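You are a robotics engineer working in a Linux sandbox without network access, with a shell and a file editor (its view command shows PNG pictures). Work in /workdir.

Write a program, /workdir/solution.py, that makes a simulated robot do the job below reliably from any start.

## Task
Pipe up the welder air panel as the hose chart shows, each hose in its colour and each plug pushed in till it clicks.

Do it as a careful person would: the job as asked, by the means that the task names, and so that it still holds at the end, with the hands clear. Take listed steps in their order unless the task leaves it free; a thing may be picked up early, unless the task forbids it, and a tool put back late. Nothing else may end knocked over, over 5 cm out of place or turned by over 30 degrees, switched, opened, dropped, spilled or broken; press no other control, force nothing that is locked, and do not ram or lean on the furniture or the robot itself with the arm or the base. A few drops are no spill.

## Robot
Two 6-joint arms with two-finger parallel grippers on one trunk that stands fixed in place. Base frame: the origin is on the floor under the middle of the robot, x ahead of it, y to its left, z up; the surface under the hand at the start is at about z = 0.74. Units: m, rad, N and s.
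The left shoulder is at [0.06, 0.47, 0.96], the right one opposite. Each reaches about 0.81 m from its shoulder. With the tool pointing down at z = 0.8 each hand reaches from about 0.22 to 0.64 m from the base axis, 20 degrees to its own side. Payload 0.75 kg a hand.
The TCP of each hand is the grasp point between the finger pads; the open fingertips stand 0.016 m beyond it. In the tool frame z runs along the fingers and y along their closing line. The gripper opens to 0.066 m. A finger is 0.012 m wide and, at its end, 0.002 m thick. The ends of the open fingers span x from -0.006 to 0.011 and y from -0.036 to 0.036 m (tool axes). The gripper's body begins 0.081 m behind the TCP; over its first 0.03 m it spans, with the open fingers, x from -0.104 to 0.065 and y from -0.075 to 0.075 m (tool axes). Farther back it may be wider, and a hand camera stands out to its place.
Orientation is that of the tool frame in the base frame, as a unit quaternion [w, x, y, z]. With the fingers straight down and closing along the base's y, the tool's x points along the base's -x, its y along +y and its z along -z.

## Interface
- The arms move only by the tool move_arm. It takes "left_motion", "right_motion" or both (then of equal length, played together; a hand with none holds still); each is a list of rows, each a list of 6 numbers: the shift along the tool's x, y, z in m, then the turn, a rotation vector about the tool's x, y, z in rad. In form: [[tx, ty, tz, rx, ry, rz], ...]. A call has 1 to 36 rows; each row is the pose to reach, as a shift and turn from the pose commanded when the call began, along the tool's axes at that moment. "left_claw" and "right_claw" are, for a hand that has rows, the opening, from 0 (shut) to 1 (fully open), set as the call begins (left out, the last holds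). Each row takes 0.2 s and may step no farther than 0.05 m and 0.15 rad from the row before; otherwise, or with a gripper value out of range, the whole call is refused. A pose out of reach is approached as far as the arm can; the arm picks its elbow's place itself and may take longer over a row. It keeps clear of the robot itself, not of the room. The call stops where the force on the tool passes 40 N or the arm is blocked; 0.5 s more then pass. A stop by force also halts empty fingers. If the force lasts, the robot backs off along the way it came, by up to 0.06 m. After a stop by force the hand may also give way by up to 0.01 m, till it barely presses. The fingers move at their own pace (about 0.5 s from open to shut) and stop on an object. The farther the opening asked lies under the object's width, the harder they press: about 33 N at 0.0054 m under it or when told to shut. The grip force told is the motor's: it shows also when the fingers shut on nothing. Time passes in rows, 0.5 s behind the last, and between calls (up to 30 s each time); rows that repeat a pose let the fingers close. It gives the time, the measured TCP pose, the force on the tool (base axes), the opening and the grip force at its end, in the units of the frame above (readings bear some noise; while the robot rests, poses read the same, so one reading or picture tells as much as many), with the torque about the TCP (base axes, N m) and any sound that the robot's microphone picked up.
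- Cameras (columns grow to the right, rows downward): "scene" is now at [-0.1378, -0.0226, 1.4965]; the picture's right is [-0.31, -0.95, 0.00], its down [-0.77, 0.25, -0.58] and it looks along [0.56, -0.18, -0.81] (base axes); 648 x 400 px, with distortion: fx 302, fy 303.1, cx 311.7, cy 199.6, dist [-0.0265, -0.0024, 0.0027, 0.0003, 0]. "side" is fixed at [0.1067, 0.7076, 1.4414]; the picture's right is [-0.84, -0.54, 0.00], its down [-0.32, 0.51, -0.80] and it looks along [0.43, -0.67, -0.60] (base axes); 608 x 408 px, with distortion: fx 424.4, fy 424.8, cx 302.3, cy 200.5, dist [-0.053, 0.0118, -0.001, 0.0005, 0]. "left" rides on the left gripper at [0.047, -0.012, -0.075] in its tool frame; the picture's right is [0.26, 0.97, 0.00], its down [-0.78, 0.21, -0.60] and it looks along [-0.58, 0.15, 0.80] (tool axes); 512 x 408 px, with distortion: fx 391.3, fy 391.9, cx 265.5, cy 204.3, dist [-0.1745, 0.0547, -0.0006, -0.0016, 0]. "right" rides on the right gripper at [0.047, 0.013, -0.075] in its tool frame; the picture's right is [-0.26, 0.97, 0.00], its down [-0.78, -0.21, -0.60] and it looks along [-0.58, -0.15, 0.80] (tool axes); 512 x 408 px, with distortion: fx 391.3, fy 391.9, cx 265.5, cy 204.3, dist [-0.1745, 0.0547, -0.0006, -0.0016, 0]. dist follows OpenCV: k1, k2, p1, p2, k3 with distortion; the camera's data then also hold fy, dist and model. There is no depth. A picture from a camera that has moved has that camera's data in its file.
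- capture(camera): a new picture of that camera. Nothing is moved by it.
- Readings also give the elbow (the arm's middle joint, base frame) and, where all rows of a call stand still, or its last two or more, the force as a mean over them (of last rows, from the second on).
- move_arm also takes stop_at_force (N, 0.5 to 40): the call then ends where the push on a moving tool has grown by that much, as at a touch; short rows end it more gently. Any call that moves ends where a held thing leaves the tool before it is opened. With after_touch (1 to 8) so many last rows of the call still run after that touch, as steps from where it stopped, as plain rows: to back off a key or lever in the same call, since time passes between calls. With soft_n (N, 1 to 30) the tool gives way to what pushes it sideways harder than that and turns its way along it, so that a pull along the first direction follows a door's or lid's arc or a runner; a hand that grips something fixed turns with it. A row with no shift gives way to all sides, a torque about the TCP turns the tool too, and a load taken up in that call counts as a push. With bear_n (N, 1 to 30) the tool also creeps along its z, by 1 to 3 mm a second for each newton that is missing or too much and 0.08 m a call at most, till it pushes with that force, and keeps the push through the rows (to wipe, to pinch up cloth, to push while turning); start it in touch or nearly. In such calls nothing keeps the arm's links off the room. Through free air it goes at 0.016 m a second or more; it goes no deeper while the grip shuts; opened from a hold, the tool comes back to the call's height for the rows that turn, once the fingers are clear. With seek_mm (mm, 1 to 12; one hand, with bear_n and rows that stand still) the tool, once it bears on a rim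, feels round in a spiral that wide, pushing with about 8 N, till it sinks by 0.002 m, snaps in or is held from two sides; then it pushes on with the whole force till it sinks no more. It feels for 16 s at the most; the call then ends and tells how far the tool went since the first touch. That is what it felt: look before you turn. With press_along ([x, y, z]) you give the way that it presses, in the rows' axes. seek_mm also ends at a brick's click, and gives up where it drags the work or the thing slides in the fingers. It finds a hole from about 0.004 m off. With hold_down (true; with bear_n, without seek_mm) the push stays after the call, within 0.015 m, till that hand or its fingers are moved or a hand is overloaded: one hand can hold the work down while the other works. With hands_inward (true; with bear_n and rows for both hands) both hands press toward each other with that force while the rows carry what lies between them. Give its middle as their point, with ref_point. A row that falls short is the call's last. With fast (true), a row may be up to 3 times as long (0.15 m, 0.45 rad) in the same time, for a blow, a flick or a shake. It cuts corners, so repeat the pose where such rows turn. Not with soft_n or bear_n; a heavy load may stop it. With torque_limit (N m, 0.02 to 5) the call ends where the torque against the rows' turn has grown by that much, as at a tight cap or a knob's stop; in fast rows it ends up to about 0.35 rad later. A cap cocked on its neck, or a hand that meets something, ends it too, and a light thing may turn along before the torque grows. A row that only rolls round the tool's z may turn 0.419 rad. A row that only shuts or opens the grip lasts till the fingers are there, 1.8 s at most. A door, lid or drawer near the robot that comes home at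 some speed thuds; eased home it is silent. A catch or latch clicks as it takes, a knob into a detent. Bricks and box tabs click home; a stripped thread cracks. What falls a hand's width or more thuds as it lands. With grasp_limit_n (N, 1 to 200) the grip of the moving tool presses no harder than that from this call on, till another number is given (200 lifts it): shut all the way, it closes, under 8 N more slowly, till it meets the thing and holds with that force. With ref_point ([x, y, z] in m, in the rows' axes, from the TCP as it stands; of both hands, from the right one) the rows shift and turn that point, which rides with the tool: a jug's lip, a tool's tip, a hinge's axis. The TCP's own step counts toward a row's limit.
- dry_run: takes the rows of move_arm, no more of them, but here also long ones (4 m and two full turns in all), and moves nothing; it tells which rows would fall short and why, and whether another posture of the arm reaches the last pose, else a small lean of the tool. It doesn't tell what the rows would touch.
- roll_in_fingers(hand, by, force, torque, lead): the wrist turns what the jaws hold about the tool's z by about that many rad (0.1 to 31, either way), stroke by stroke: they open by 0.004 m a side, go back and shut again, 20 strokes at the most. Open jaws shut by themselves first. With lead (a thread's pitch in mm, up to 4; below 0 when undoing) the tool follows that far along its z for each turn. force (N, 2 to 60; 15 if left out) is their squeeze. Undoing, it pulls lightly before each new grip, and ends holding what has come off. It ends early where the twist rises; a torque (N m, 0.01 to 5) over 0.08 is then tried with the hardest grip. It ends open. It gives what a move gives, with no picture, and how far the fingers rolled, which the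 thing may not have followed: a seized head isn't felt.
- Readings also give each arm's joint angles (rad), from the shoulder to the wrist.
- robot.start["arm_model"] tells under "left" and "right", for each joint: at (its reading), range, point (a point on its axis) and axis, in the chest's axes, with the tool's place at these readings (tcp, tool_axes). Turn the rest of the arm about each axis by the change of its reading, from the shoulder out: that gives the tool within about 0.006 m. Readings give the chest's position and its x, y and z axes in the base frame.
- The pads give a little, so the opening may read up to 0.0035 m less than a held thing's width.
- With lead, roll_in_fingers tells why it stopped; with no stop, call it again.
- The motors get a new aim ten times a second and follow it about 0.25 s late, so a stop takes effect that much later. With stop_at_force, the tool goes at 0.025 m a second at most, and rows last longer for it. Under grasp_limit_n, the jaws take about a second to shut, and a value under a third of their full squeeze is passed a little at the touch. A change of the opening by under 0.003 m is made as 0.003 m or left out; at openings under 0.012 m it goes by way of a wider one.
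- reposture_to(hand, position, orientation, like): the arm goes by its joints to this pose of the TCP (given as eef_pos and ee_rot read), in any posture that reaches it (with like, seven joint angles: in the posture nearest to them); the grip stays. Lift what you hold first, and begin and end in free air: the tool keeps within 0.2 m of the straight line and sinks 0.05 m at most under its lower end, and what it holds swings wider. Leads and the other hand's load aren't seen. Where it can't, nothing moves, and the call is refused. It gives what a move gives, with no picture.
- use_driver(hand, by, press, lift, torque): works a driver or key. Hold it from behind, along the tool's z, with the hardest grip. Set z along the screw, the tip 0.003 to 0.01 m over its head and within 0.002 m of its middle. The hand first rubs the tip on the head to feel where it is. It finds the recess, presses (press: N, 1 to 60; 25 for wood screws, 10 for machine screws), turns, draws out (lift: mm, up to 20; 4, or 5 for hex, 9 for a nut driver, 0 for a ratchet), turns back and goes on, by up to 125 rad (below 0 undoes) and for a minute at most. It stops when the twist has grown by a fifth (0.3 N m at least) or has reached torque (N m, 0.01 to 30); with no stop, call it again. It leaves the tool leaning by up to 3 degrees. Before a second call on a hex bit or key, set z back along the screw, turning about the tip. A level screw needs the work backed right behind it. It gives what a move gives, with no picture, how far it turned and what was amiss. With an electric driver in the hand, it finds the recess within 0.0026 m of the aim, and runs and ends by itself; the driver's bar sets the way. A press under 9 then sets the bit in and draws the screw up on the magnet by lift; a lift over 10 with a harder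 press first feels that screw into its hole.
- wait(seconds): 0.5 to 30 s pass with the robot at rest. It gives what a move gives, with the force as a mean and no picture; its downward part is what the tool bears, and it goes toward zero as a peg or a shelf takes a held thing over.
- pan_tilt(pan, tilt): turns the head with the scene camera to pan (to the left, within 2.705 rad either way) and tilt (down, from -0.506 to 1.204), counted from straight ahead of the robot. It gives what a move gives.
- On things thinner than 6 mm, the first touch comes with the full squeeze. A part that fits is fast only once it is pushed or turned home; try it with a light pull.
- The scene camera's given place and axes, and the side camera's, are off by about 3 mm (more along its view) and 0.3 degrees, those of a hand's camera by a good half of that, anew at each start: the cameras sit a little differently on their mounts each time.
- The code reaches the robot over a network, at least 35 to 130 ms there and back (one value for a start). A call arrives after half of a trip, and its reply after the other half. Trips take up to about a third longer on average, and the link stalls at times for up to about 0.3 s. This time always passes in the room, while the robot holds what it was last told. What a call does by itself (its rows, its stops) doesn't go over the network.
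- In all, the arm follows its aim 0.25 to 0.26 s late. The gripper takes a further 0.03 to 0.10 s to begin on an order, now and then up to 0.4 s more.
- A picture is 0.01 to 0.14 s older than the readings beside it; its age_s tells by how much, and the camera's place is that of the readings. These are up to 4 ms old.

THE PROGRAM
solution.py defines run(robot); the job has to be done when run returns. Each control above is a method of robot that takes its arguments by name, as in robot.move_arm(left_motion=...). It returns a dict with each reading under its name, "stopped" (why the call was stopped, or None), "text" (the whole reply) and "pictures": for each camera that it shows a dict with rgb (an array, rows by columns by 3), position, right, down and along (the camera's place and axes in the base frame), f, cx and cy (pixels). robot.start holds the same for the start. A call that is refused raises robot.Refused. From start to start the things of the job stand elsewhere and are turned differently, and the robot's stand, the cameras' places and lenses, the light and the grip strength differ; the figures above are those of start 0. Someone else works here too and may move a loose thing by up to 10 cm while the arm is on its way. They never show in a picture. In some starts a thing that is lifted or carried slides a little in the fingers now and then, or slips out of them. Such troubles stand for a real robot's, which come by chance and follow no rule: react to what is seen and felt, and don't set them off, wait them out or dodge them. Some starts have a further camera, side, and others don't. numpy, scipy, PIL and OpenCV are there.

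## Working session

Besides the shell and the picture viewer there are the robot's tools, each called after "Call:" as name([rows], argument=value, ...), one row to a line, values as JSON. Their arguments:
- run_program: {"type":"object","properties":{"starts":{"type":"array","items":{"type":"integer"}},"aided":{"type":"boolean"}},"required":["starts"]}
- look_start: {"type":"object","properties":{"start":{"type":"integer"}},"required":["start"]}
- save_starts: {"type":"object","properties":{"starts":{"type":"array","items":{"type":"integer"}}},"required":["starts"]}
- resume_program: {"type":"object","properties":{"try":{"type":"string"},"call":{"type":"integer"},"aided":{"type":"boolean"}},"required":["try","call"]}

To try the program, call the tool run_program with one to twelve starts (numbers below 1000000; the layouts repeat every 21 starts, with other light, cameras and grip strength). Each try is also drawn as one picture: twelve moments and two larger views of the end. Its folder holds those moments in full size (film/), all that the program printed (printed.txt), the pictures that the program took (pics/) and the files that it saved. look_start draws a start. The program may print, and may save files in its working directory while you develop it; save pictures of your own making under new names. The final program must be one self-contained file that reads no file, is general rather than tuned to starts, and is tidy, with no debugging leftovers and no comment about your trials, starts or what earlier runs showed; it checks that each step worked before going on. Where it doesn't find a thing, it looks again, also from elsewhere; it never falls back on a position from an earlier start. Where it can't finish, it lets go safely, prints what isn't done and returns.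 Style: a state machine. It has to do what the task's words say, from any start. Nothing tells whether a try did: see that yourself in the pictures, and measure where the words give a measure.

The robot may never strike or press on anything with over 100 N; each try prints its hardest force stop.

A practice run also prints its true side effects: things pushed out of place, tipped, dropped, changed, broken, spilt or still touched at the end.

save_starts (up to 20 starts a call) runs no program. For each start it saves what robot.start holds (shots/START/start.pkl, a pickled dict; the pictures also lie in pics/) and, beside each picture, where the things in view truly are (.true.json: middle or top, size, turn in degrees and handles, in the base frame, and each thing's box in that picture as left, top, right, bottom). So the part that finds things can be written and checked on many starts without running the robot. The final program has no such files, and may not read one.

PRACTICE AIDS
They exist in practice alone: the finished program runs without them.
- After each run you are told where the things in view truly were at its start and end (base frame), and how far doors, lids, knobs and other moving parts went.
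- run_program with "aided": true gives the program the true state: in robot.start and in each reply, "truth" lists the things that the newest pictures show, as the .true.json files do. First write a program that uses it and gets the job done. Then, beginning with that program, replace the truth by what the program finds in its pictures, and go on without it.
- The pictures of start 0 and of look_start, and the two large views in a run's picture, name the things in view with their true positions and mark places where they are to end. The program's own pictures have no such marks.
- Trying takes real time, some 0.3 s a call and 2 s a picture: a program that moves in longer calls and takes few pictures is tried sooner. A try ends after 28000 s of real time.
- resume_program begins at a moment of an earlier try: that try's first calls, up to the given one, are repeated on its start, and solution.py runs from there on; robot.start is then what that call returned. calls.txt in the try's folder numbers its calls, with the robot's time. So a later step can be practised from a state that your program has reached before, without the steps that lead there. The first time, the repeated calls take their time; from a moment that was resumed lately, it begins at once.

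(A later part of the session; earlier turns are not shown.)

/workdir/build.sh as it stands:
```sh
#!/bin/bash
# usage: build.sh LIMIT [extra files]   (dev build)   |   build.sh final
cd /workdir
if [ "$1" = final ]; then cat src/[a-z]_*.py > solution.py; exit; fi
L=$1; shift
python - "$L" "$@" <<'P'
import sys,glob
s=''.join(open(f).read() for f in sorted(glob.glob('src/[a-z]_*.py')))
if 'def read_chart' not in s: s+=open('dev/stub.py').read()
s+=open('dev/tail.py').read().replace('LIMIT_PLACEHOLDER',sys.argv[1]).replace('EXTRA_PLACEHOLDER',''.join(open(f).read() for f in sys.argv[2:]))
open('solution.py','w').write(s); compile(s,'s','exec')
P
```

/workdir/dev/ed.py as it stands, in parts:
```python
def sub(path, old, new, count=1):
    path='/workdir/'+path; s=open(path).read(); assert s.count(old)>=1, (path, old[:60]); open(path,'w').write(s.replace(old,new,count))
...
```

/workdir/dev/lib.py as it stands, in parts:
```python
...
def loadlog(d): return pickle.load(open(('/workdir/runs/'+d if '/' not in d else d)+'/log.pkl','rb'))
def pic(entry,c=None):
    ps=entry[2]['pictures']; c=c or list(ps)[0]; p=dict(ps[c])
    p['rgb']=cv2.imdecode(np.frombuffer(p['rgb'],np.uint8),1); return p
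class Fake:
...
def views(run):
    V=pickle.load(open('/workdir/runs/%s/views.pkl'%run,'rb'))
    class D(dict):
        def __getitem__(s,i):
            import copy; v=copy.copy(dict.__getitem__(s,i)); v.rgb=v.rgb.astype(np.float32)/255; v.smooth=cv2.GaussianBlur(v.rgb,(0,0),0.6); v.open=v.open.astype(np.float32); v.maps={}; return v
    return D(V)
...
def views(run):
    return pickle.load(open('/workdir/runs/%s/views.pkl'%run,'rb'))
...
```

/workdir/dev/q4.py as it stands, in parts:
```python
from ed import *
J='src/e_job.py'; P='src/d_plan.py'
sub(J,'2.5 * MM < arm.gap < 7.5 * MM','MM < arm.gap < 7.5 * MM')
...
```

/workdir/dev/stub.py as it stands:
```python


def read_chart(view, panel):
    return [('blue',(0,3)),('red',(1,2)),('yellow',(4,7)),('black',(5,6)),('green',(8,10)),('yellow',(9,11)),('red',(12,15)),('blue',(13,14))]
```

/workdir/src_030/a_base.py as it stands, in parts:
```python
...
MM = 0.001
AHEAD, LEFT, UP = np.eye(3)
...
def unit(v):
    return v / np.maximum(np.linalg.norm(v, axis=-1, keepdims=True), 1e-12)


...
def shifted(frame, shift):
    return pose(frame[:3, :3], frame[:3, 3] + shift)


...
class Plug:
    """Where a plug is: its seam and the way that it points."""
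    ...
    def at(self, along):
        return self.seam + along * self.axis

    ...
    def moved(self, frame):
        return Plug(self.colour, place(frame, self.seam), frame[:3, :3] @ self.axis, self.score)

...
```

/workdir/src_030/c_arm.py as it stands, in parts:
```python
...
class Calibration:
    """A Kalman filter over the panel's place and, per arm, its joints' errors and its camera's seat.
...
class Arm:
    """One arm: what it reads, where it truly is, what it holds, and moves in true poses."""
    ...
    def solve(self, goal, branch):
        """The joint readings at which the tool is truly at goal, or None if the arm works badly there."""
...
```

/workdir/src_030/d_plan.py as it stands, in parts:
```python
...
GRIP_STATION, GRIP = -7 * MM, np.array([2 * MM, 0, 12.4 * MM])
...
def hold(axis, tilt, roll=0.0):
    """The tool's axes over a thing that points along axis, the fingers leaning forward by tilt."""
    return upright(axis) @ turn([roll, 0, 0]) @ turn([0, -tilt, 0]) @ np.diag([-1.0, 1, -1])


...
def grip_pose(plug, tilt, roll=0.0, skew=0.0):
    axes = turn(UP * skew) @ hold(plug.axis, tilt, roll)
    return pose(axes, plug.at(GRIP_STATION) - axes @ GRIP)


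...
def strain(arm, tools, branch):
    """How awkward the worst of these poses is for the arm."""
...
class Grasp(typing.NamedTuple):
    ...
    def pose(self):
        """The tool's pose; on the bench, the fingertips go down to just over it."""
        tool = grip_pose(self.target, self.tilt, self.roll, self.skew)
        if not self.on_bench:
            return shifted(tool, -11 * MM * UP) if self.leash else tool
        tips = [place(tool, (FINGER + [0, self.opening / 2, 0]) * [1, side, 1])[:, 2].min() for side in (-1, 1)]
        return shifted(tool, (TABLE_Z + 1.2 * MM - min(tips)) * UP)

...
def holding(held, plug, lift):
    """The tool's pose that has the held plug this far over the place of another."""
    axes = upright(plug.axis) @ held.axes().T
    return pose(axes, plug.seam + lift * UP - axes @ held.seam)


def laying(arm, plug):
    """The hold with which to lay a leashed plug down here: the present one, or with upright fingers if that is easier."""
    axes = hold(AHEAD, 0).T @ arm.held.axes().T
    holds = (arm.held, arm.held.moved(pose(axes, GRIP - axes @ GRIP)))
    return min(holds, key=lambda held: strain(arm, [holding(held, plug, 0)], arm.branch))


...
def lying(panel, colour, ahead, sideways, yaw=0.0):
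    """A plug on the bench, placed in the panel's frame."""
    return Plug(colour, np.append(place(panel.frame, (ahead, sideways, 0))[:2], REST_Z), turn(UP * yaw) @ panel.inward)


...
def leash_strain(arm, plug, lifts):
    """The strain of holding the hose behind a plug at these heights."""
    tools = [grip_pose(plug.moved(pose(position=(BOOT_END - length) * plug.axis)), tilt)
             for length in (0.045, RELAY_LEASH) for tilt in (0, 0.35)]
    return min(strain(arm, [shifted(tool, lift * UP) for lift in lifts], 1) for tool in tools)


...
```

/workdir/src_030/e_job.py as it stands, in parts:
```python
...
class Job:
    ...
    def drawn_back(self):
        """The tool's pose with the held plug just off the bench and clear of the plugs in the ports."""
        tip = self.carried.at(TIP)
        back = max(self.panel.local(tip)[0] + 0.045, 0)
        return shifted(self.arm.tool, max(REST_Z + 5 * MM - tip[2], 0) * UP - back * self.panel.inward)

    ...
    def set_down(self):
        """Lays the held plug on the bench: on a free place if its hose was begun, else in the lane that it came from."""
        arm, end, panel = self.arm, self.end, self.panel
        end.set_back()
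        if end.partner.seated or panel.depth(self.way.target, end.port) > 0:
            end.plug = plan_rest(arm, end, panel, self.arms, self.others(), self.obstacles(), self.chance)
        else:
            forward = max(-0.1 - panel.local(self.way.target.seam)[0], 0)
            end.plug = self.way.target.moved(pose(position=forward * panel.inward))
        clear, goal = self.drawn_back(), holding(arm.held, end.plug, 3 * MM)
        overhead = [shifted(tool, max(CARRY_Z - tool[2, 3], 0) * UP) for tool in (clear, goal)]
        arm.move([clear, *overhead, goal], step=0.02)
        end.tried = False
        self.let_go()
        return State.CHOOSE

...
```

```bash
cd /workdir; cat runs/02[0268]_start*/trace.txt | grep '^[a-z_]*, ' | sed 's/, [a-z]* plug for port [0-9]*//; s/[0-9.]* mm//; s/in row [0-9]*//; s/(\(left\|right\) hand)//' | cut -c1-110 | sort | uniq -c | sort -rn; grep -c thud runs/02[0268]_start*/trace.txt | grep -v ':0'; grep -n 'out of reach' runs/02[0268]_start*/trace.txt | cut -c1-140
```

```text
     68 find: the plug was not found
     67 plan: there is no room for the fingers
     32 grasp: the fingers closed to 
     14 align: the plug was stopped on its way to the port
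      9 insert: the plug did not find its hole
      9 grasp: the fingers were held up
      6 relay: the move was stopped: stopped  : the force on the tool passed its limit at 40 N (the readings are from 
      3 seek: the plug was not found
      3 relay: the pose is out of reach
      2 carry: the plug sits badly in the fingers
      2 align: the plug sits badly in the fingers
      2 align: the move was stopped: stopped  : the force on the tool passed its limit at 40 N (the readings are from 
      1 release: the pose is out of reach
      1 relay: the move was stopped: stopped  : the held thing left the tool; the commanded pose is now the measured o
      1 relay: the move was stopped: stopped  : the force on the tool passed its limit at 49 N (the readings are from 
      1 relay: the move was stopped: stopped  : the force on the tool passed its limit at 45 N (the readings are from 
      1 relay: the move was stopped: stopped  : the force on the tool passed its limit at 42 N (the readings are from 
      1 relay: the hand did not arrive
      1 recover: the hand did not arrive
      1 push: the plug gives way in the fingers
      1 find: the hand did not arrive
runs/020_start96/trace.txt:1
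runs/022_start108/trace.txt:1
runs/022_start109/trace.txt:1
runs/022_start110/trace.txt:1
runs/028_start126/trace.txt:1
runs/028_start130/trace.txt:1
runs/020_start100/trace.txt:111:    #51 move_arm  right hand out of reach, approached as far as the arm can: row 17 (row 17: the arm would m
runs/020_start101/trace.txt:906:release, black plug for port 7: the pose is out of reach
runs/020_start96/trace.txt:1081:    #655 move_arm  right hand out of reach, approached as far as the arm can: row 1 (row 1: the arm would me
runs/020_start96/trace.txt:1083:    #656 move_arm  right hand out of reach, approached as far as the arm can: row 1 (row 1: the arm would me
runs/020_start96/trace.txt:1085:    #657 move_arm  right hand out of reach, approached as far as the arm can: row 1 (row 1: the arm would me
runs/020_start96/trace.txt:1087:    #658 move_arm  right hand out of reach, approached as far as the arm can: row 1 (row 1: the arm would me
runs/020_start96/trace.txt:1089:    #659 move_arm  right hand out of reach, approached as far as the arm can: row 1 (row 1: the arm would me
runs/020_start96/trace.txt:1119:relay, red plug for port 13: the pose is out of reach
runs/026_start121/trace.txt:111:    #51 move_arm  right hand out of reach, approached as far as the arm can: row 18 (row 18: the arm would m
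runs/028_start130/trace.txt:159:relay, green plug for port 11: the pose is out of reach
runs/028_start130/trace.txt:229:relay, green plug for port 9: the pose is out of reach
```

```bash
cd /workdir; for f in 020_start96 022_start108 022_start109 022_start110; do echo == $f; grep -B7 -A2 thud runs/$f/trace.txt | grep -v 'push tip\|feel err' | cut -c1-150; done; grep -B3 'relay, .*stopped' runs/02[0268]_start*/trace.txt | grep -v '^--' | cut -c6-150 | grep 'move [lr]'; sed -n '108,113p' runs/026_start121/trace.txt | cut -c1-260
```

```text
== 020_start96
    grip gap 4.2 force 33.5
RELAY blue13 t=158 #68 
    move r [378 -414 1028] err [0.6 -0.5 -1.8] F [10 1 2] gap 3.8 q [0.17 -0.11 1.81 0.01 1.45 0.19]
    #70 move_arm  heard: thud | stopped in row 5 (right hand): the held thing left the tool; the commanded pose is now the measured one
    move r [308 -494 763] err [80.2 79.0 175.2] F [1 0 0] gap 0.0 q [0.17 -0.01 1.99 0.01 1.15 0.19]
    grip gap 23.9 force 0.1
== 022_start108
    grip gap 4.5 force 33.0
RELAY black5 t=723 #492 
    #493 move_arm  heard: snap | stopped in row 14 (left hand): the force on the tool passed its limit at 49 N (the readings are from after the stop);
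    move l [360 248 1028] err [26.6 -105.3 -39.4] F [10 -6 -10] gap 4.8 q [0.79 0.38 1.28 -0.01 1.54 1.64]
relay, black plug for port 6: the move was stopped: stopped in row 14 (left hand): the force on the tool passed its limit at 49 N (the readings are fr
RECOVER black5 t=727 #493 
    #494 move_arm  heard: thud
    grip gap 23.7 force 0.0
    #495 reposture_to  
== 022_start109
    move l [410 188 773] err [-0.5 -1.5 -0.3] F [1 -1 4] gap 27.0 q [0.68 0.62 1.66 -0.01 0.87 1.84]
    grip gap 4.8 force 33.2
RELAY green8 t=128 #67 
    #68 move_arm  heard: thud
    move l [319 -55 1026] err [-1.6 1.1 -4.0] F [-6 13 -4] gap 4.8 q [1.12 0.54 0.97 -0.01 1.24 1.10]
    move l [296 -69 761] err [0.1 -4.9 11.8] F [5 -12 -1] gap 4.8 q [1.16 1.12 0.67 -0.01 1.35 1.14]
== 022_start110
    grip gap 4.7 force 33.3
RELAY black6 t=880 #475 
    #476 move_arm  stopped in row 22 (right hand): the force on the tool passed its limit at 40 N (the readings are from after the stop); the commande
    move r [368 -63 1020] err [7.8 9.3 -37.2] F [-1 -3 -2] gap 4.7 q [0.90 0.59 0.95 0.04 1.60 1.24]
relay, black plug for port 7: the move was stopped: stopped in row 22 (right hand): the force on the tool passed its limit at 40 N (the readings are f
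RECOVER black6 t=885 #476 
SET_DOWN black6 t=885 #476 
    #477 move_arm  heard: thud
    grip gap 23.7 force 0.0
    #478 reposture_to  
020_start98/trace.txt-    move r [382 -670 1028] err [-65.1 238.6 -220.6] F [-1 -1 -0] gap 0.0 q [0.16 0.10 2.42 0.01 0.64 -0.68]
022_start108/trace.txt-    move l [360 248 1028] err [26.6 -105.3 -39.4] F [10 -6 -10] gap 4.8 q [0.79 0.38 1.28 -0.01 1.54 1.64]
022_start108/trace.txt-    move l [396 248 1016] err [3.6 -36.0 -39.0] F [-6 1 -10] gap 2.4 q [0.63 0.29 1.45 0.05 1.50 0.53]
022_start108/trace.txt-    move l [381 248 1029] err [-7.8 -52.7 -40.9] F [-5 2 -10] gap 5.1 q [0.79 0.14 1.64 -0.14 1.30 0.90]
022_start108/trace.txt-    move l [381 249 1029] err [7.5 -40.6 -38.3] F [2 -2 -7] gap 4.5 q [0.70 0.12 1.66 -0.05 1.24 0.53]
022_start110/trace.txt-    move r [368 -63 1020] err [7.8 9.3 -37.2] F [-1 -3 -2] gap 4.7 q [0.90 0.59 0.95 0.04 1.60 1.24]
022_start111/trace.txt-    move r [356 -81 1028] err [18.0 10.0 -46.5] F [8 3 -8] gap 4.7 q [0.92 0.53 1.06 -0.04 1.55 1.52]
022_start111/trace.txt-    move r [380 -217 1028] err [-23.0 156.4 -54.1] F [-3 -6 -5] gap 4.5 q [0.94 0.53 1.08 0.01 1.54 1.30]
022_start111/trace.txt-    move r [353 -81 1029] err [11.1 20.1 -54.3] F [-1 -8 -10] gap 5.2 q [1.04 0.59 1.01 -0.27 1.61 1.38]
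028_start123/trace.txt-    move r [402 -45 1025] err [28.8 23.7 -263.9] F [-6 -8 4] gap 4.4 q [0.93 1.01 0.95 -0.18 1.10 0.82]
    grip gap 5.0 force 32.7
RELAY green8 t=98 #49 
    move r [302 -61 1029] err [0.6 0.5 -2.6] F [6 13 3] gap 5.0 q [1.09 0.42 1.09 -0.13 1.59 1.08]
    #51 move_arm  right hand out of reach, approached as far as the arm can: row 18 (row 18: the arm would meet the robot's body; short by 0.005 m and 0.0 rad)
    move r [231 -140 764] err [2.3 2.3 6.2] F [1 1 3] gap 5.0 q [1.15 0.45 2.01 -0.13 0.63 1.13]
    grip gap 24.1 force 0.1
```

```bash
cd /workdir; grep -B22 -A14 'relay, .*stopped' runs/028_start123/trace.txt | cut -c1-190; sed -n '140,162p' runs/028_start130/trace.txt | grep -v feel| cut -c1-170
```

```text
       5 black [-142 -74 8]/7/1 s0.75  
       6 black [-147 -26 8]/6/1 s0.75  
CHOOSE  t=115 #59 
PLAN green10 t=115 #59 
APPROACH green10 t=115 #59 
    move l [300 470 970] err [1.8 -1.1 -1.2] F [8 -0 0] gap 65.5 q [0.01 -0.34 2.23 0.01 1.24 0.03]
    move r [427 -10 903] err [-2.1 -1.6 0.0] F [-10 -13 -1] gap 65.9 q [0.95 0.78 0.91 -0.17 1.28 0.79]
    move r [434 -9 798] err [0.1 -1.1 0.1] F [-8 -12 2] gap 27.0 q [0.94 0.92 1.00 -0.19 1.05 0.83]
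  #63 look rings [8, 9] 
      *10 green [-48 -43 7]/18/1 s0.98  
GRASP green10 t=128 #63 r b1 tilt 0.25 roll 0.00 skew 0.0 open 27 cost 3.5 at [-48 -43 7]/18/1 s0.98 leash 49 land [-139 -127 8]/-0/0 s0.00 over 0
    move r [440 -9 774] err [0.8 -1.7 -0.7] F [-8 -9 2] gap 27.0 q [0.93 0.98 0.97 -0.19 1.01 0.83]
    feel err [0.5 -0.6 0.6] z 767.8 F [-9 -11 3]
    feel err [-0.1 -0.1 -0.5] z 762.8 F [-9 -11 4]
    feel err [0.8 2.4 2.2] z 763.1 F [-5 -5 2]
    feel err [-0.1 0.9 0.1] z 759.0 F [-9 -12 3]
    feel err [-0.5 0.8 2.0] z 759.0 F [-3 -2 8]
    feel err [-0.8 0.9 3.4] z 758.9 F [-13 -15 9]
    grip gap 4.4 force 32.8
RELAY green10 t=136 #72 
    #73 move_arm  stopped in row 6 (right hand): the force on the tool passed its limit at 40 N (the readings are from after the stop); the commanded pose is now the measured one
    move r [402 -45 1025] err [28.8 23.7 -263.9] F [-6 -8 4] gap 4.4 q [0.93 1.01 0.95 -0.18 1.10 0.82]
relay, green plug for port 11: the move was stopped: stopped in row 6 (right hand): the force on the tool passed its limit at 40 N (the readings are from after the stop); the commanded pose 
RECOVER green10 t=138 #73 
SET_DOWN green10 t=138 #73 
    #74 move_arm  stopped in row 6 (right hand): the force on the tool passed its limit at 40 N (the readings are from after the stop); the commanded pose is now the measured one
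    move r [396 -17 762] err [12.6 -14.9 4.5] F [-8 -12 3] gap 4.4 q [0.96 0.97 1.01 -0.18 1.15 0.83]
    grip gap 24.4 force 0.1
    #76 reposture_to  
    move r [400 -26 880] err [-2.0 0.6 -3.0] F [-0 -1 -6] gap 24.4 q [0.98 0.83 0.90 -0.17 1.41 0.80]
    laid [-95 -57 12]/10/0 s0.00
CHOOSE  t=144 #77 
FIND green8 t=144 #77 
    move r [372 13 909] err [0.2 -1.3 -1.7] F [9 12 -1] gap 65.9 q [0.93 0.67 1.11 0.20 1.12 0.85]
  #79 look rings [6, 7, 8, 9, 10, 11] 
       4 yellow [-126 114 8]/-3/2 s0.88  
       7 yellow [-126 162 8]/-4/0 s0.79  
       8 green [-63 86 8]/-13/1 s0.97  
      *10 green [-77 157 8]/1/1 s0.96  
       5 black [-131 -9 8]/2/0 s0.62  
CHOOSE  t=118 #60 
PLAN green10 t=118 #60 
APPROACH green10 t=118 #60 
    move l [430 245 798] err [1.7 1.4 1.6] F [1 -2 3] gap 26.9 q [0.55 0.52 1.73 -0.02 0.90 1.62]
  #62 look rings [] 
GRASP green10 t=126 #62 l b1 tilt 0.00 roll 0.00 skew 0.0 open 27 cost 2.6 at [-77 157 8]/1/1 s0.96 leash 43 land [-140 -192 8]/0/0 s0.00 over 0
    move l [430 245 773] err [-0.0 -0.2 -0.2] F [3 -1 3] gap 26.9 q [0.55 0.58 1.74 -0.01 0.83 1.62]
    grip gap 4.6 force 32.9
RELAY green10 t=134 #70 
    move l [372 -44 1026] err [-0.6 0.7 -3.6] F [-7 12 -5] gap 4.6 q [1.04 0.56 0.95 -0.02 1.17 1.02]
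relay, green plug for port 11: the pose is out of reach
RECOVER green10 t=140 #71 
SET_DOWN green10 t=140 #71 
    move l [429 207 761] err [1.2 -0.1 1.0] F [1 -1 4] gap 4.6 q [0.63 0.66 1.64 -0.02 0.86 1.70]
```

```bash
cd /workdir/dev; python - <<'E'
from ed import *
sub('src/d_plan.py','''    """The hold with which to lay a leashed plug down here: the present one, or with upright fingers if that is easier."""
    axes = hold(AHEAD, 0).T @ arm.held.axes().T
    holds = (arm.held, arm.held.moved(pose(axes, GRIP - axes @ GRIP)))
    return min(holds, key=lambda held: strain(arm, [holding(held, plug, 0)], arm.branch))
''','''    """The hold with which to lay a leashed plug down here: the present one, or another tilt if that is easier."""
    options = [(0, arm.held)]
    for tilt, cost in ((0, 0), (0.2, 2), (0.4, 4)):
        axes = hold(AHEAD, tilt).T @ arm.held.axes().T
        options.append((cost, arm.held.moved(pose(axes, GRIP - axes @ GRIP))))
    return min(options, key=lambda option: option[0] + strain(arm, [holding(option[1], plug, 0)], arm.branch))[1]
''')
sub('src/e_job.py','''        clear, goal = self.drawn_back(), holding(arm.held, end.plug, 3 * MM)
''','''        clear, goal = self.drawn_back(), holding(arm.held, end.plug, 3 * MM)
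        if self.way.on_bench and arm.solve(goal, arm.branch) is None:
            goal = shifted(self.way.pose(), 3 * MM * UP)
            end.plug = arm.held.moved(goal)
''')
E
cat > u3.py <<'E'
from lib import *
L=loadlog('028_start130'); V=views('028_start130'); d=V[62]
arm=Arm(Fake(dict(L[0][2],pictures={c:pic(L[0],c) for c in L[0][2]['pictures']})),'left'); cal=Calibration(np.zeros(4)); cal.state=d['state']; arm.calibration=cal; P=cal.panel; arm.branch=1
for lane in (-0.14,-0.168,-0.208,-0.25):
  goal=lying(P,'green',-0.14,lane)
  for leash in (0.043,0.061,0.08,0.1):
    t=lying(P,'green',-0.1,0.1); g=grip_pose(t,0); held=t.moved(np.linalg.inv(g)); axis=unit(held.axis*[1,0,1])
    arm.held=Plug('green',held.at(GRIP_STATION)*[1,0,1]+(leash-GRIP_STATION)*axis,axis)
    h=laying(arm,goal); print(lane,leash,'planner %.1f'%leash_strain(arm,goal,(0,0.15)),'old %.1f'%strain(arm,[holding(arm.held,goal,0)],1),'new %.1f'%strain(arm,[holding(h,goal,0)],1),h.axis, arm.solve(holding(h,goal,0.005),1) is not None)
E
python u3.py
```

```text
-0.14 0.043 planner 0.3 old 8.2 new 1.7 [-0.9801  0.      0.1987] True
-0.14 0.061 planner 0.3 old 4.1 new 0.9 [-0.9801  0.      0.1987] True
-0.14 0.08 planner 0.3 old 2.0 new 2.0 [-1.  0.  0.] True
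-0.14 0.1 planner 0.3 old 1.0 new 1.0 [-1.  0.  0.] True
-0.168 0.043 planner 2.8 old inf new 3.8 [-0.9211  0.      0.3894] True
-0.168 0.061 planner 2.8 old inf new 2.2 [-0.9211  0.      0.3894] True
-0.168 0.08 planner 2.8 old inf new 1.3 [-0.9211  0.      0.3894] True
-0.168 0.1 planner 2.8 old 7.3 new 2.1 [-0.9801  0.      0.1987] True
-0.208 0.043 planner inf old inf new inf [-1.  0.  0.] False
-0.208 0.061 planner inf old inf new inf [-1.  0.  0.] False
-0.208 0.08 planner inf old inf new inf [-1.  0.  0.] False
-0.208 0.1 planner inf old inf new inf [-1.  0.  0.] False
-0.25 0.043 planner inf old inf new inf [-1.  0.  0.] False
-0.25 0.061 planner inf old inf new inf [-1.  0.  0.] False
-0.25 0.08 planner inf old inf new inf [-1.  0.  0.] False
-0.25 0.1 planner inf old inf new inf [-1.  0.  0.] False
```

```bash
cd /workdir; rm -rf src_030; cp -r src src_031; ./build.sh 32
```

```text
(no output)
```

Call:
run_program(starts=[134,135,136,137,138,139,140,141,142,143,144,145])

```text
start 134: the program ran to its end; ended at 1940 s after 1156 calls; force stops 18, the hardest at 54 N; side effects: none; picture: runs/031_start134/film.png
truly, at the start (base frame, m): blue air hose middle [0.382, 0.161, 0.744]; blue hose plug middle [0.496, 0.162, 0.748], turned -102.0 degrees; blue hose plug middle [0.486, 0.115, 0.748], turned -102.0 degrees; red air hose middle [0.363, 0.281, 0.744]; red hose plug middle [0.467, 0.327, 0.748], turned -78.0 degrees; red hose plug middle [0.477, 0.28, 0.748], turned -78.0 degrees; yellow air hose middle [0.278, 0.004, 0.747]; yellow hose plug middle [0.382, 0.051, 0.749], turned -77.0 degrees; yellow hose plug middle [0.39, 0.004, 0.748], turned -79.0 degrees; black air hose middle [0.383, -0.116, 0.744]; black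 hose plug middle [0.496, -0.127, 0.748], turned -108.0 degrees; black hose plug middle [0.481, -0.172, 0.748], turned -108.0 degrees; green air hose middle [0.383, 0.006, 0.744]; green hose plug middle [0.497, 0.007, 0.748], turned -103.0 degrees; green hose plug middle [0.487, -0.04, 0.748], turned -102.0 degrees; yellow air hose middle [0.272, -0.395, 0.744]
truly, at the end (base frame, m): blue air hose middle [0.442, 0.184, 0.781]; blue hose plug middle [0.538, 0.113, 0.79], turned -91.0 degrees; blue hose plug middle [0.538, 0.251, 0.79], turned -90.0 degrees; red air hose middle [0.431, 0.183, 0.769]; red hose plug middle [0.539, 0.209, 0.79], turned -91.0 degrees; red hose plug middle [0.539, 0.155, 0.79], turned -90.0 degrees; yellow air hose middle [0.433, -0.134, 0.786]; yellow hose plug middle [0.538, -0.164, 0.79], turned 92.0 degrees; yellow hose plug middle [0.538, -0.079, 0.79], turned 90.0 degrees; black air hose middle [0.43, -0.008, 0.768]; black hose plug middle [0.538, 0.017, 0.79], turned -90.0 degrees; black hose plug middle [0.538, -0.037, 0.789], turned -89.0 degrees; green air hose middle [0.475, -0.149, 0.821]; green hose plug middle [0.539, -0.121, 0.79], turned -92.0 degrees; green hose plug middle [0.539, -0.217, 0.79], turned -90.0 degrees; yellow air hose middle [0.417, 0.083, 0.768]
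NOT seated 15 setbacks 44 clock 1940 real 2646

start 135: the program ran to its end; ended at 1186 s after 884 calls; force stops 3, the hardest at 40 N; side effects: none; picture: runs/031_start135/film.png
truly, at the start (base frame, m): blue air hose middle [0.311, 0.125, 0.744]; blue hose plug middle [0.422, 0.153, 0.748], turned -88.0 degrees; blue hose plug middle [0.423, 0.105, 0.748], turned -88.0 degrees; red air hose middle [0.274, 0.29, 0.744]; red hose plug middle [0.387, 0.278, 0.748], turned -108.0 degrees; red hose plug middle [0.372, 0.233, 0.748], turned -108.0 degrees; yellow air hose middle [0.365, 0.009, 0.748]; yellow hose plug middle [0.461, 0.061, 0.748], turned -71.0 degrees; yellow hose plug middle [0.471, 0.043, 0.748], turned -66.0 degrees; black air hose middle [0.329, -0.082, 0.744]; black hose plug middle [0.436, -0.128, 0.748], turned -125.0 degrees; black hose plug middle [0.398, -0.169, 0.748], turned -127.0 degrees; green air hose middle [0.338, 0.021, 0.753]; green hose plug middle [0.437, -0.02, 0.75], turned 77.0 degrees; green hose plug middle [0.426, -0.043, 0.749], turned 46.0 degrees; yellow air hose middle [0.38, -0.383, 0.744]
truly, at the end (base frame, m): blue air hose middle [0.441, 0.181, 0.785]; blue hose plug middle [0.538, 0.25, 0.79], turned 91.0 degrees; blue hose plug middle [0.538, 0.113, 0.79], turned 89.0 degrees; red air hose middle [0.429, 0.181, 0.775]; red hose plug middle [0.538, 0.209, 0.79], turned -91.0 degrees; red hose plug middle [0.539, 0.155, 0.79], turned -90.0 degrees; yellow air hose middle [0.447, -0.005, 0.786]; yellow hose plug middle [0.539, -0.078, 0.79], turned -92.0 degrees; yellow hose plug middle [0.539, 0.071, 0.79], turned -89.0 degrees; black air hose middle [0.445, -0.052, 0.779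]; black hose plug middle [0.538, 0.016, 0.79], turned -88.0 degrees; black hose plug middle [0.539, -0.037, 0.79], turned -91.0 degrees; green air hose middle [0.442, -0.151, 0.778]; green hose plug middle [0.538, -0.216, 0.79], turned -92.0 degrees; green hose plug middle [0.538, -0.122, 0.79], turned -89.0 degrees; yellow air hose middle [0.432, -0.217, 0.771]
ALL seated 16 setbacks 8 clock 1186 real 1849

start 136: the program ran to its end; ended at 2792 s after 1728 calls; force stops 2, the hardest at 40 N; side effects: air pluga on the floor; picture: runs/031_start136/film.png
truly, at the start (base frame, m): blue air hose middle [0.312, 0.276, 0.749]; blue hose plug middle [0.419, 0.293, 0.749], turned 106.0 degrees; blue hose plug middle [0.414, 0.238, 0.748], turned 64.0 degrees; red air hose middle [0.268, 0.319, 0.744]; red hose plug middle [0.369, 0.367, 0.748], turned -77.0 degrees; red hose plug middle [0.382, 0.321, 0.748], turned -77.0 degrees; yellow air hose middle [0.34, 0.202, 0.744]; yellow hose plug middle [0.448, 0.169, 0.748], turned -120.0 degrees; yellow hose plug middle [0.424, 0.127, 0.748], turned -118.0 degrees; black air hose middle [0.392, -0.045, 0.744]; black hose plug middle [0.503, -0.025, 0.748], turned -92.0 degrees; black hose plug middle [0.501, -0.073, 0.748], turned -92.0 degrees; green air hose middle [0.349, 0.031, 0.744]; green hose plug middle [0.453, 0.077, 0.748], turned -78.0 degrees; green hose plug middle [0.463, 0.03, 0.748], turned -78.0 degrees; yellow air hose middle [0.319, -0.185, 0.752]
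truly, at the end (base frame, m): blue air hose middle [0.436, 0.448, 0.746]; blue hose plug middle [0.547, 0.44, 0.748], turned 96.0 degrees; blue hose plug middle [0.547, 0.458, 0.748], turned 85.0 degrees; red air hose middle [0.268, 0.319, 0.744]; red hose plug middle [0.37, 0.368, 0.748], turned -78.0 degrees; red hose plug middle [0.381, 0.325, 0.748], turned -75.0 degrees; yellow air hose middle [0.447, 0.095, 0.783]; yellow hose plug middle [0.539, 0.021, 0.79], turned -90.0 degrees; yellow hose plug middle [0.539, 0.171, 0.79], turned -89.0 degrees; black air hose middle [0.43, 0.089, 0.77]; black hose plug middle [0.539, 0.117, 0.79], turned -90.0 degrees; black hose plug middle [0.538, 0.063, 0.79], turned -90.0 degrees; green air hose middle [0.431, -0.069, 0.774]; green hose plug middle [0.539, -0.021, 0.79], turned -90.0 degrees; green hose plug middle [0.539, -0.117, 0.79], turned -90.0 degrees; yellow air hose middle [0.172, -0.239, 0.024]
NOT seated 8 setbacks 46 clock 2792 real 3354

start 137: the program ran to its end; ended at 963 s after 701 calls; force stops 3, the hardest at 40 N; side effects: none; picture: runs/031_start137/film.png
truly, at the start (base frame, m): blue air hose middle [0.286, 0.197, 0.744]; blue hose plug middle [0.378, 0.264, 0.748], turned -66.0 degrees; blue hose plug middle [0.397, 0.22, 0.748], turned -66.0 degrees; red air hose middle [0.299, 0.345, 0.744]; red hose plug middle [0.41, 0.367, 0.748], turned -91.0 degrees; red hose plug middle [0.409, 0.319, 0.748], turned -91.0 degrees; yellow air hose middle [0.398, 0.202, 0.752]; yellow hose plug middle [0.503, 0.162, 0.748], turned -123.0 degrees; yellow hose plug middle [0.476, 0.122, 0.748], turned -123.0 degrees; black air hose middle [0.316, -0.028, 0.744];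 black hose plug middle [0.431, -0.021, 0.748], turned -98.0 degrees; black hose plug middle [0.421, -0.068, 0.748], turned -98.0 degrees; green air hose middle [0.285, 0.049, 0.744]; green hose plug middle [0.394, 0.078, 0.748], turned -87.0 degrees; green hose plug middle [0.398, 0.03, 0.748], turned -89.0 degrees; yellow air hose middle [0.359, -0.28, 0.744]
truly, at the end (base frame, m): blue air hose middle [0.431, 0.281, 0.785]; blue hose plug middle [0.539, 0.213, 0.79], turned 89.0 degrees; blue hose plug middle [0.538, 0.351, 0.79], turned 91.0 degrees; red air hose middle [0.429, 0.281, 0.773]; red hose plug middle [0.539, 0.309, 0.79], turned -89.0 degrees; red hose plug middle [0.538, 0.255, 0.79], turned -90.0 degrees; yellow air hose middle [0.45, 0.097, 0.787]; yellow hose plug middle [0.539, 0.021, 0.79], turned -90.0 degrees; yellow hose plug middle [0.539, 0.17, 0.79], turned -88.0 degrees; black air hose middle [0.429, 0.09, 0.773]; black hose plug middle [0.538, 0.117, 0.79], turned -90.0 degrees; black hose plug middle [0.538, 0.063, 0.79], turned -90.0 degrees; green air hose middle [0.431, -0.068, 0.771]; green hose plug middle [0.538, -0.021, 0.79], turned -90.0 degrees; green hose plug middle [0.539, -0.117, 0.789], turned -90.0 degrees; yellow air hose middle [0.44, -0.114, 0.778]
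ALL seated 16 setbacks 2 clock 963 real 1364

start 138: the program ran to its end; ended at 1476 s after 1100 calls; force stops 8, the hardest at 48 N; side effects: none; picture: runs/031_start138/film.png
truly, at the start (base frame, m): blue air hose middle [0.259, 0.105, 0.745]; blue hose plug middle [0.359, 0.162, 0.748], turned -74.0 degrees; blue hose plug middle [0.374, 0.099, 0.748], turned -81.0 degrees; red air hose middle [0.359, 0.263, 0.744]; red hose plug middle [0.47, 0.288, 0.748], turned -89.0 degrees; red hose plug middle [0.471, 0.24, 0.748], turned -89.0 degrees; yellow air hose middle [0.386, 0.097, 0.744]; yellow hose plug middle [0.498, 0.081, 0.748], turned -111.0 degrees; yellow hose plug middle [0.481, 0.036, 0.748], turned -111.0 degrees; black air hose middle [0.296, -0.185, 0.744]; black hose plug middle [0.39, -0.122, 0.748], turned -68.0 degrees; black hose plug middle [0.408, -0.166, 0.748], turned -68.0 degrees; green air hose middle [0.374, -0.085, 0.744]; green hose plug middle [0.481, -0.078, 0.748], turned -88.0 degrees; green hose plug middle [0.483, -0.126, 0.748], turned -89.0 degrees; yellow air hose middle [0.293, -0.345, 0.744]
truly, at the end (base frame, m): blue air hose middle [0.443, 0.181, 0.781]; blue hose plug middle [0.539, 0.113, 0.79], turned -91.0 degrees; blue hose plug middle [0.538, 0.25, 0.79], turned -89.0 degrees; red air hose middle [0.431, 0.18, 0.77]; red hose plug middle [0.539, 0.209, 0.79], turned -90.0 degrees; red hose plug middle [0.539, 0.155, 0.79], turned -90.0 degrees; yellow air hose middle [0.445, -0.004, 0.788]; yellow hose plug middle [0.538, -0.078, 0.79], turned -92.0 degrees; yellow hose plug middle [0.539, 0.07, 0.79], turned -89.0 degrees; black air hose middle [0.43, -0.008, 0.77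]; black hose plug middle [0.538, -0.037, 0.789], turned 89.0 degrees; black hose plug middle [0.538, 0.017, 0.79], turned 89.0 degrees; green air hose middle [0.433, -0.154, 0.774]; green hose plug middle [0.538, -0.121, 0.79], turned -91.0 degrees; green hose plug middle [0.539, -0.217, 0.79], turned -90.0 degrees; yellow air hose middle [0.44, -0.214, 0.779]
ALL seated 16 setbacks 25 clock 1476 real 2122

start 139: the program ran to its end; ended at 885 s after 689 calls; force stops 3, the hardest at 40 N; side effects: none; picture: runs/031_start139/film.png
truly, at the start (base frame, m): blue air hose middle [0.374, 0.169, 0.744]; blue hose plug middle [0.487, 0.175, 0.748], turned -99.0 degrees; blue hose plug middle [0.48, 0.128, 0.748], turned -99.0 degrees; red air hose middle [0.344, 0.274, 0.744]; red hose plug middle [0.452, 0.309, 0.748], turned -85.0 degrees; red hose plug middle [0.457, 0.261, 0.748], turned -85.0 degrees; yellow air hose middle [0.348, 0.043, 0.744]; yellow hose plug middle [0.457, 0.072, 0.748], turned -87.0 degrees; yellow hose plug middle [0.46, 0.025, 0.748], turned -87.0 degrees; black air hose middle [0.394, -0.144, 0.744]; black hose plug middle [0.507, -0.129, 0.748], turned -95.0 degrees; black hose plug middle [0.503, -0.177, 0.748], turned -95.0 degrees; green air hose middle [0.288, -0.055, 0.744]; green hose plug middle [0.394, -0.015, 0.748], turned -82.0 degrees; green hose plug middle [0.401, -0.063, 0.748], turned -82.0 degrees; yellow air hose middle [0.328, -0.372, 0.744]
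truly, at the end (base frame, m): blue air hose middle [0.443, 0.182, 0.78]; blue hose plug middle [0.539, 0.114, 0.79], turned -92.0 degrees; blue hose plug middle [0.539, 0.25, 0.79], turned -89.0 degrees; red air hose middle [0.431, 0.181, 0.769]; red hose plug middle [0.539, 0.209, 0.79], turned -91.0 degrees; red hose plug middle [0.539, 0.155, 0.79], turned -90.0 degrees; yellow air hose middle [0.446, -0.004, 0.783]; yellow hose plug middle [0.538, -0.078, 0.79], turned -92.0 degrees; yellow hose plug middle [0.539, 0.071, 0.79], turned -89.0 degrees; black air hose middle [0.457, 0.034, 0.771]; black hose plug middle [0.539, -0.037, 0.79], turned 89.0 degrees; black hose plug middle [0.538, 0.017, 0.79], turned 91.0 degrees; green air hose middle [0.437, -0.17, 0.781]; green hose plug middle [0.538, -0.217, 0.79], turned -91.0 degrees; green hose plug middle [0.539, -0.122, 0.79], turned -88.0 degrees; yellow air hose middle [0.432, -0.217, 0.771]
ALL seated 16 setbacks 3 clock 885 real 1319

start 140: the program ran to its end; ended at 936 s after 681 calls; force stops 2, the hardest at 40 N; side effects: none; picture: runs/031_start140/film.png
truly, at the start (base frame, m): blue air hose middle [0.335, 0.166, 0.744]; blue hose plug middle [0.449, 0.18, 0.748], turned -94.0 degrees; blue hose plug middle [0.443, 0.133, 0.748], turned -95.0 degrees; red air hose middle [0.365, 0.256, 0.744]; red hose plug middle [0.456, 0.322, 0.748], turned -67.0 degrees; red hose plug middle [0.477, 0.278, 0.748], turned -66.0 degrees; yellow air hose middle [0.3, 0.079, 0.747]; yellow hose plug middle [0.415, 0.061, 0.748], turned -110.0 degrees; yellow hose plug middle [0.389, 0.012, 0.748], turned -114.0 degrees; black air hose middle [0.288, -0.146, 0.747]; black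 hose plug middle [0.399, -0.126, 0.748], turned -92.0 degrees; black hose plug middle [0.398, -0.175, 0.748], turned -94.0 degrees; green air hose middle [0.382, 0.024, 0.744]; green hose plug middle [0.494, 0.041, 0.748], turned -94.0 degrees; green hose plug middle [0.492, -0.007, 0.748], turned -93.0 degrees; yellow air hose middle [0.386, -0.382, 0.744]
truly, at the end (base frame, m): blue air hose middle [0.442, 0.181, 0.781]; blue hose plug middle [0.539, 0.113, 0.79], turned -91.0 degrees; blue hose plug middle [0.538, 0.25, 0.79], turned -89.0 degrees; red air hose middle [0.43, 0.18, 0.77]; red hose plug middle [0.539, 0.209, 0.79], turned -90.0 degrees; red hose plug middle [0.539, 0.155, 0.79], turned -90.0 degrees; yellow air hose middle [0.434, -0.004, 0.773]; yellow hose plug middle [0.538, 0.071, 0.79], turned -89.0 degrees; yellow hose plug middle [0.538, -0.079, 0.79], turned -91.0 degrees; black air hose middle [0.433, -0.006, 0.776]; black hose plug middle [0.537, -0.037, 0.79], turned -90.0 degrees; black hose plug middle [0.539, 0.017, 0.79], turned -89.0 degrees; green air hose middle [0.431, -0.168, 0.773]; green hose plug middle [0.539, -0.121, 0.79], turned -90.0 degrees; green hose plug middle [0.539, -0.217, 0.79], turned -90.0 degrees; yellow air hose middle [0.44, -0.215, 0.78]
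ALL seated 16 setbacks 3 clock 936 real 1371

start 141: the program ran to its end; ended at 1040 s after 789 calls; force stops 1, the hardest at 40 N; side effects: none; picture: runs/031_start141/film.png
truly, at the start (base frame, m): blue air hose middle [0.34, 0.217, 0.744]; blue hose plug middle [0.441, 0.267, 0.748], turned -77.0 degrees; blue hose plug middle [0.455, 0.222, 0.748], turned -76.0 degrees; red air hose middle [0.387, 0.337, 0.744]; red hose plug middle [0.481, 0.4, 0.748], turned -68.0 degrees; red hose plug middle [0.499, 0.356, 0.748], turned -68.0 degrees; yellow air hose middle [0.332, 0.133, 0.744]; yellow hose plug middle [0.44, 0.173, 0.748], turned -81.0 degrees; yellow hose plug middle [0.443, 0.125, 0.748], turned -81.0 degrees; black air hose middle [0.341, -0.082, 0.747]; black hose plug middle [0.449, -0.055, 0.748], turned 111.0 degrees; black hose plug middle [0.446, -0.093, 0.75], turned 74.0 degrees; green air hose middle [0.356, -0.003, 0.744]; green hose plug middle [0.449, 0.057, 0.748], turned -72.0 degrees; green hose plug middle [0.471, 0.013, 0.748], turned -70.0 degrees; yellow air hose middle [0.38, -0.296, 0.744]
truly, at the end (base frame, m): blue air hose middle [0.443, 0.283, 0.78]; blue hose plug middle [0.539, 0.213, 0.79], turned -91.0 degrees; blue hose plug middle [0.538, 0.351, 0.79], turned -90.0 degrees; red air hose middle [0.43, 0.283, 0.768]; red hose plug middle [0.538, 0.309, 0.79], turned -90.0 degrees; red hose plug middle [0.538, 0.255, 0.79], turned -90.0 degrees; yellow air hose middle [0.435, 0.096, 0.774]; yellow hose plug middle [0.539, 0.171, 0.79], turned -89.0 degrees; yellow hose plug middle [0.539, 0.021, 0.79], turned -91.0 degrees; black air hose middle [0.433, 0.096, 0.781]; black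 hose plug middle [0.539, 0.117, 0.79], turned 90.0 degrees; black hose plug middle [0.538, 0.063, 0.79], turned 89.0 degrees; green air hose middle [0.431, -0.068, 0.775]; green hose plug middle [0.539, -0.117, 0.79], turned 90.0 degrees; green hose plug middle [0.539, -0.021, 0.79], turned 91.0 degrees; yellow air hose middle [0.44, -0.115, 0.78]
ALL seated 16 setbacks 7 clock 1040 real 1564

start 142: the program ran to its end; ended at 1074 s after 793 calls; force stops 0; side effects: none; picture: runs/031_start142/film.png
truly, at the start (base frame, m): blue air hose middle [0.322, 0.262, 0.744]; blue hose plug middle [0.421, 0.314, 0.748], turned -71.0 degrees; blue hose plug middle [0.437, 0.269, 0.748], turned -71.0 degrees; red air hose middle [0.335, 0.497, 0.744]; red hose plug middle [0.445, 0.469, 0.748], turned -117.0 degrees; red hose plug middle [0.423, 0.426, 0.748], turned -117.0 degrees; yellow air hose middle [0.256, 0.207, 0.747]; yellow hose plug middle [0.36, 0.239, 0.75], turned 113.0 degrees; yellow hose plug middle [0.362, 0.214, 0.748], turned 88.0 degrees; black air hose middle [0.289, 0.01, 0.744]; black hose plug middle [0.402, 0.021, 0.748], turned -97.0 degrees; black hose plug middle [0.397, -0.027, 0.748], turned -97.0 degrees; green air hose middle [0.324, 0.095, 0.744]; green hose plug middle [0.431, 0.132, 0.748], turned -82.0 degrees; green hose plug middle [0.437, 0.085, 0.748], turned -84.0 degrees; yellow air hose middle [0.26, -0.209, 0.744]
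truly, at the end (base frame, m): blue air hose middle [0.415, 0.354, 0.775]; blue hose plug middle [0.488, 0.401, 0.791], turned -90.0 degrees; blue hose plug middle [0.489, 0.263, 0.79], turned -92.0 degrees; red air hose middle [0.381, 0.329, 0.765]; red hose plug middle [0.488, 0.359, 0.79], turned -90.0 degrees; red hose plug middle [0.488, 0.305, 0.79], turned -90.0 degrees; yellow air hose middle [0.384, 0.146, 0.784]; yellow hose plug middle [0.488, 0.071, 0.79], turned 89.0 degrees; yellow hose plug middle [0.488, 0.221, 0.79], turned 89.0 degrees; black air hose middle [0.379, 0.14, 0.773]; black hose plug middle [0.487, 0.167, 0.79], turned -90.0 degrees; black hose plug middle [0.489, 0.113, 0.79], turned -90.0 degrees; green air hose middle [0.381, -0.019, 0.774]; green hose plug middle [0.489, 0.029, 0.79], turned -89.0 degrees; green hose plug middle [0.489, -0.067, 0.79], turned -89.0 degrees; yellow air hose middle [0.39, -0.066, 0.779]
ALL seated 16 setbacks 7 clock 1074 real 1514

start 143: the program ran to its end; ended at 896 s after 663 calls; force stops 10, the hardest at 40 N; side effects: none; picture: runs/031_start143/film.png
truly, at the start (base frame, m): blue air hose middle [0.38, 0.124, 0.744]; blue hose plug middle [0.477, 0.172, 0.748], turned -65.0 degrees; blue hose plug middle [0.497, 0.129, 0.748], turned -65.0 degrees; red air hose middle [0.342, 0.255, 0.744]; red hose plug middle [0.455, 0.266, 0.748], turned -97.0 degrees; red hose plug middle [0.449, 0.218, 0.748], turned -97.0 degrees; yellow air hose middle [0.29, 0.068, 0.744]; yellow hose plug middle [0.403, 0.078, 0.748], turned -97.0 degrees; yellow hose plug middle [0.397, 0.031, 0.748], turned -97.0 degrees; black air hose middle [0.285, -0.107, 0.744]; black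 hose plug middle [0.398, -0.121, 0.748], turned -110.0 degrees; black hose plug middle [0.382, -0.166, 0.748], turned -109.0 degrees; green air hose middle [0.395, -0.012, 0.744]; green hose plug middle [0.501, 0.029, 0.748], turned -81.0 degrees; green hose plug middle [0.509, -0.018, 0.748], turned -81.0 degrees; yellow air hose middle [0.322, -0.336, 0.744]
truly, at the end (base frame, m): blue air hose middle [0.443, 0.177, 0.781]; blue hose plug middle [0.538, 0.113, 0.79], turned -90.0 degrees; blue hose plug middle [0.539, 0.25, 0.79], turned -89.0 degrees; red air hose middle [0.43, 0.18, 0.77]; red hose plug middle [0.539, 0.209, 0.79], turned -91.0 degrees; red hose plug middle [0.539, 0.155, 0.79], turned -90.0 degrees; yellow air hose middle [0.434, -0.005, 0.773]; yellow hose plug middle [0.537, 0.071, 0.79], turned -89.0 degrees; yellow hose plug middle [0.539, -0.079, 0.79], turned -91.0 degrees; black air hose middle [0.433, -0.014, 0.776]; black hose plug middle [0.539, -0.037, 0.79], turned -92.0 degrees; black hose plug middle [0.539, 0.017, 0.79], turned -90.0 degrees; green air hose middle [0.437, -0.169, 0.779]; green hose plug middle [0.538, -0.217, 0.79], turned -90.0 degrees; green hose plug middle [0.538, -0.121, 0.79], turned -89.0 degrees; yellow air hose middle [0.431, -0.218, 0.773]
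ALL seated 16 setbacks 4 clock 896 real 1311

start 144: the program ran to its end; ended at 1123 s after 865 calls; force stops 9, the hardest at 40 N; side effects: none; picture: runs/031_start144/film.png
truly, at the start (base frame, m): blue air hose middle [0.325, 0.286, 0.744]; blue hose plug middle [0.436, 0.312, 0.748], turned -89.0 degrees; blue hose plug middle [0.437, 0.264, 0.748], turned -89.0 degrees; red air hose middle [0.295, 0.431, 0.744]; red hose plug middle [0.407, 0.41, 0.748], turned -113.0 degrees; red hose plug middle [0.388, 0.366, 0.748], turned -113.0 degrees; yellow air hose middle [0.315, 0.189, 0.744]; yellow hose plug middle [0.426, 0.212, 0.748], turned -91.0 degrees; yellow hose plug middle [0.425, 0.164, 0.748], turned -91.0 degrees; black air hose middle [0.296, -0.012, 0.744]; black hose plug middle [0.404, 0.023, 0.748], turned -84.0 degrees; black hose plug middle [0.408, -0.024, 0.748], turned -84.0 degrees; green air hose middle [0.386, 0.008, 0.745]; green hose plug middle [0.487, 0.053, 0.748], turned -73.0 degrees; green hose plug middle [0.502, 0.007, 0.748], turned -72.0 degrees; yellow air hose middle [0.289, -0.239, 0.751]
truly, at the end (base frame, m): blue air hose middle [0.442, 0.331, 0.782]; blue hose plug middle [0.538, 0.263, 0.79], turned -90.0 degrees; blue hose plug middle [0.538, 0.4, 0.79], turned -89.0 degrees; red air hose middle [0.43, 0.331, 0.77]; red hose plug middle [0.539, 0.359, 0.79], turned -90.0 degrees; red hose plug middle [0.538, 0.305, 0.79], turned -90.0 degrees; yellow air hose middle [0.446, 0.146, 0.779]; yellow hose plug middle [0.539, 0.071, 0.79], turned -90.0 degrees; yellow hose plug middle [0.537, 0.22, 0.79], turned -89.0 degrees; black air hose middle [0.429, 0.131, 0.775];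 black hose plug middle [0.538, 0.167, 0.79], turned -90.0 degrees; black hose plug middle [0.539, 0.113, 0.79], turned -90.0 degrees; green air hose middle [0.43, -0.026, 0.78]; green hose plug middle [0.538, -0.067, 0.79], turned 90.0 degrees; green hose plug middle [0.539, 0.029, 0.79], turned 90.0 degrees; yellow air hose middle [0.43, -0.067, 0.782]
ALL seated 16 setbacks 7 clock 1122 real 1604

start 145: the program ran to its end; ended at 1130 s after 867 calls; force stops 9, the hardest at 49 N; side effects: none; picture: runs/031_start145/film.png
truly, at the start (base frame, m): blue air hose middle [0.288, 0.278, 0.744]; blue hose plug middle [0.396, 0.316, 0.748], turned -83.0 degrees; blue hose plug middle [0.401, 0.268, 0.748], turned -83.0 degrees; red air hose middle [0.371, 0.433, 0.744]; red hose plug middle [0.483, 0.414, 0.748], turned -112.0 degrees; red hose plug middle [0.465, 0.37, 0.748], turned -112.0 degrees; yellow air hose middle [0.283, 0.205, 0.744]; yellow hose plug middle [0.395, 0.218, 0.748], turned -96.0 degrees; yellow hose plug middle [0.39, 0.17, 0.748], turned -96.0 degrees; black air hose middle [0.332, -0.041, 0.744]; black hose plug middle [0.424, 0.022, 0.748], turned -69.0 degrees; black hose plug middle [0.445, -0.022, 0.748], turned -69.0 degrees; green air hose middle [0.38, 0.114, 0.744]; green hose plug middle [0.477, 0.173, 0.748], turned -71.0 degrees; green hose plug middle [0.493, 0.127, 0.748], turned -71.0 degrees; yellow air hose middle [0.37, -0.179, 0.744]
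truly, at the end (base frame, m): blue air hose middle [0.442, 0.332, 0.78]; blue hose plug middle [0.538, 0.263, 0.79], turned -91.0 degrees; blue hose plug middle [0.538, 0.401, 0.79], turned -89.0 degrees; red air hose middle [0.43, 0.332, 0.769]; red hose plug middle [0.539, 0.359, 0.79], turned -91.0 degrees; red hose plug middle [0.538, 0.305, 0.79], turned -90.0 degrees; yellow air hose middle [0.447, 0.145, 0.779]; yellow hose plug middle [0.538, 0.071, 0.79], turned -92.0 degrees; yellow hose plug middle [0.538, 0.22, 0.79], turned -89.0 degrees; black air hose middle [0.453, 0.182, 0.769]; black hose plug middle [0.538, 0.167, 0.79], turned -90.0 degrees; black hose plug middle [0.538, 0.114, 0.79], turned -91.0 degrees; green air hose middle [0.437, -0.019, 0.791]; green hose plug middle [0.539, 0.028, 0.79], turned 91.0 degrees; green hose plug middle [0.539, -0.066, 0.79], turned 88.0 degrees; yellow air hose middle [0.431, -0.067, 0.774]
ALL seated 16 setbacks 6 clock 1130 real 1664
```

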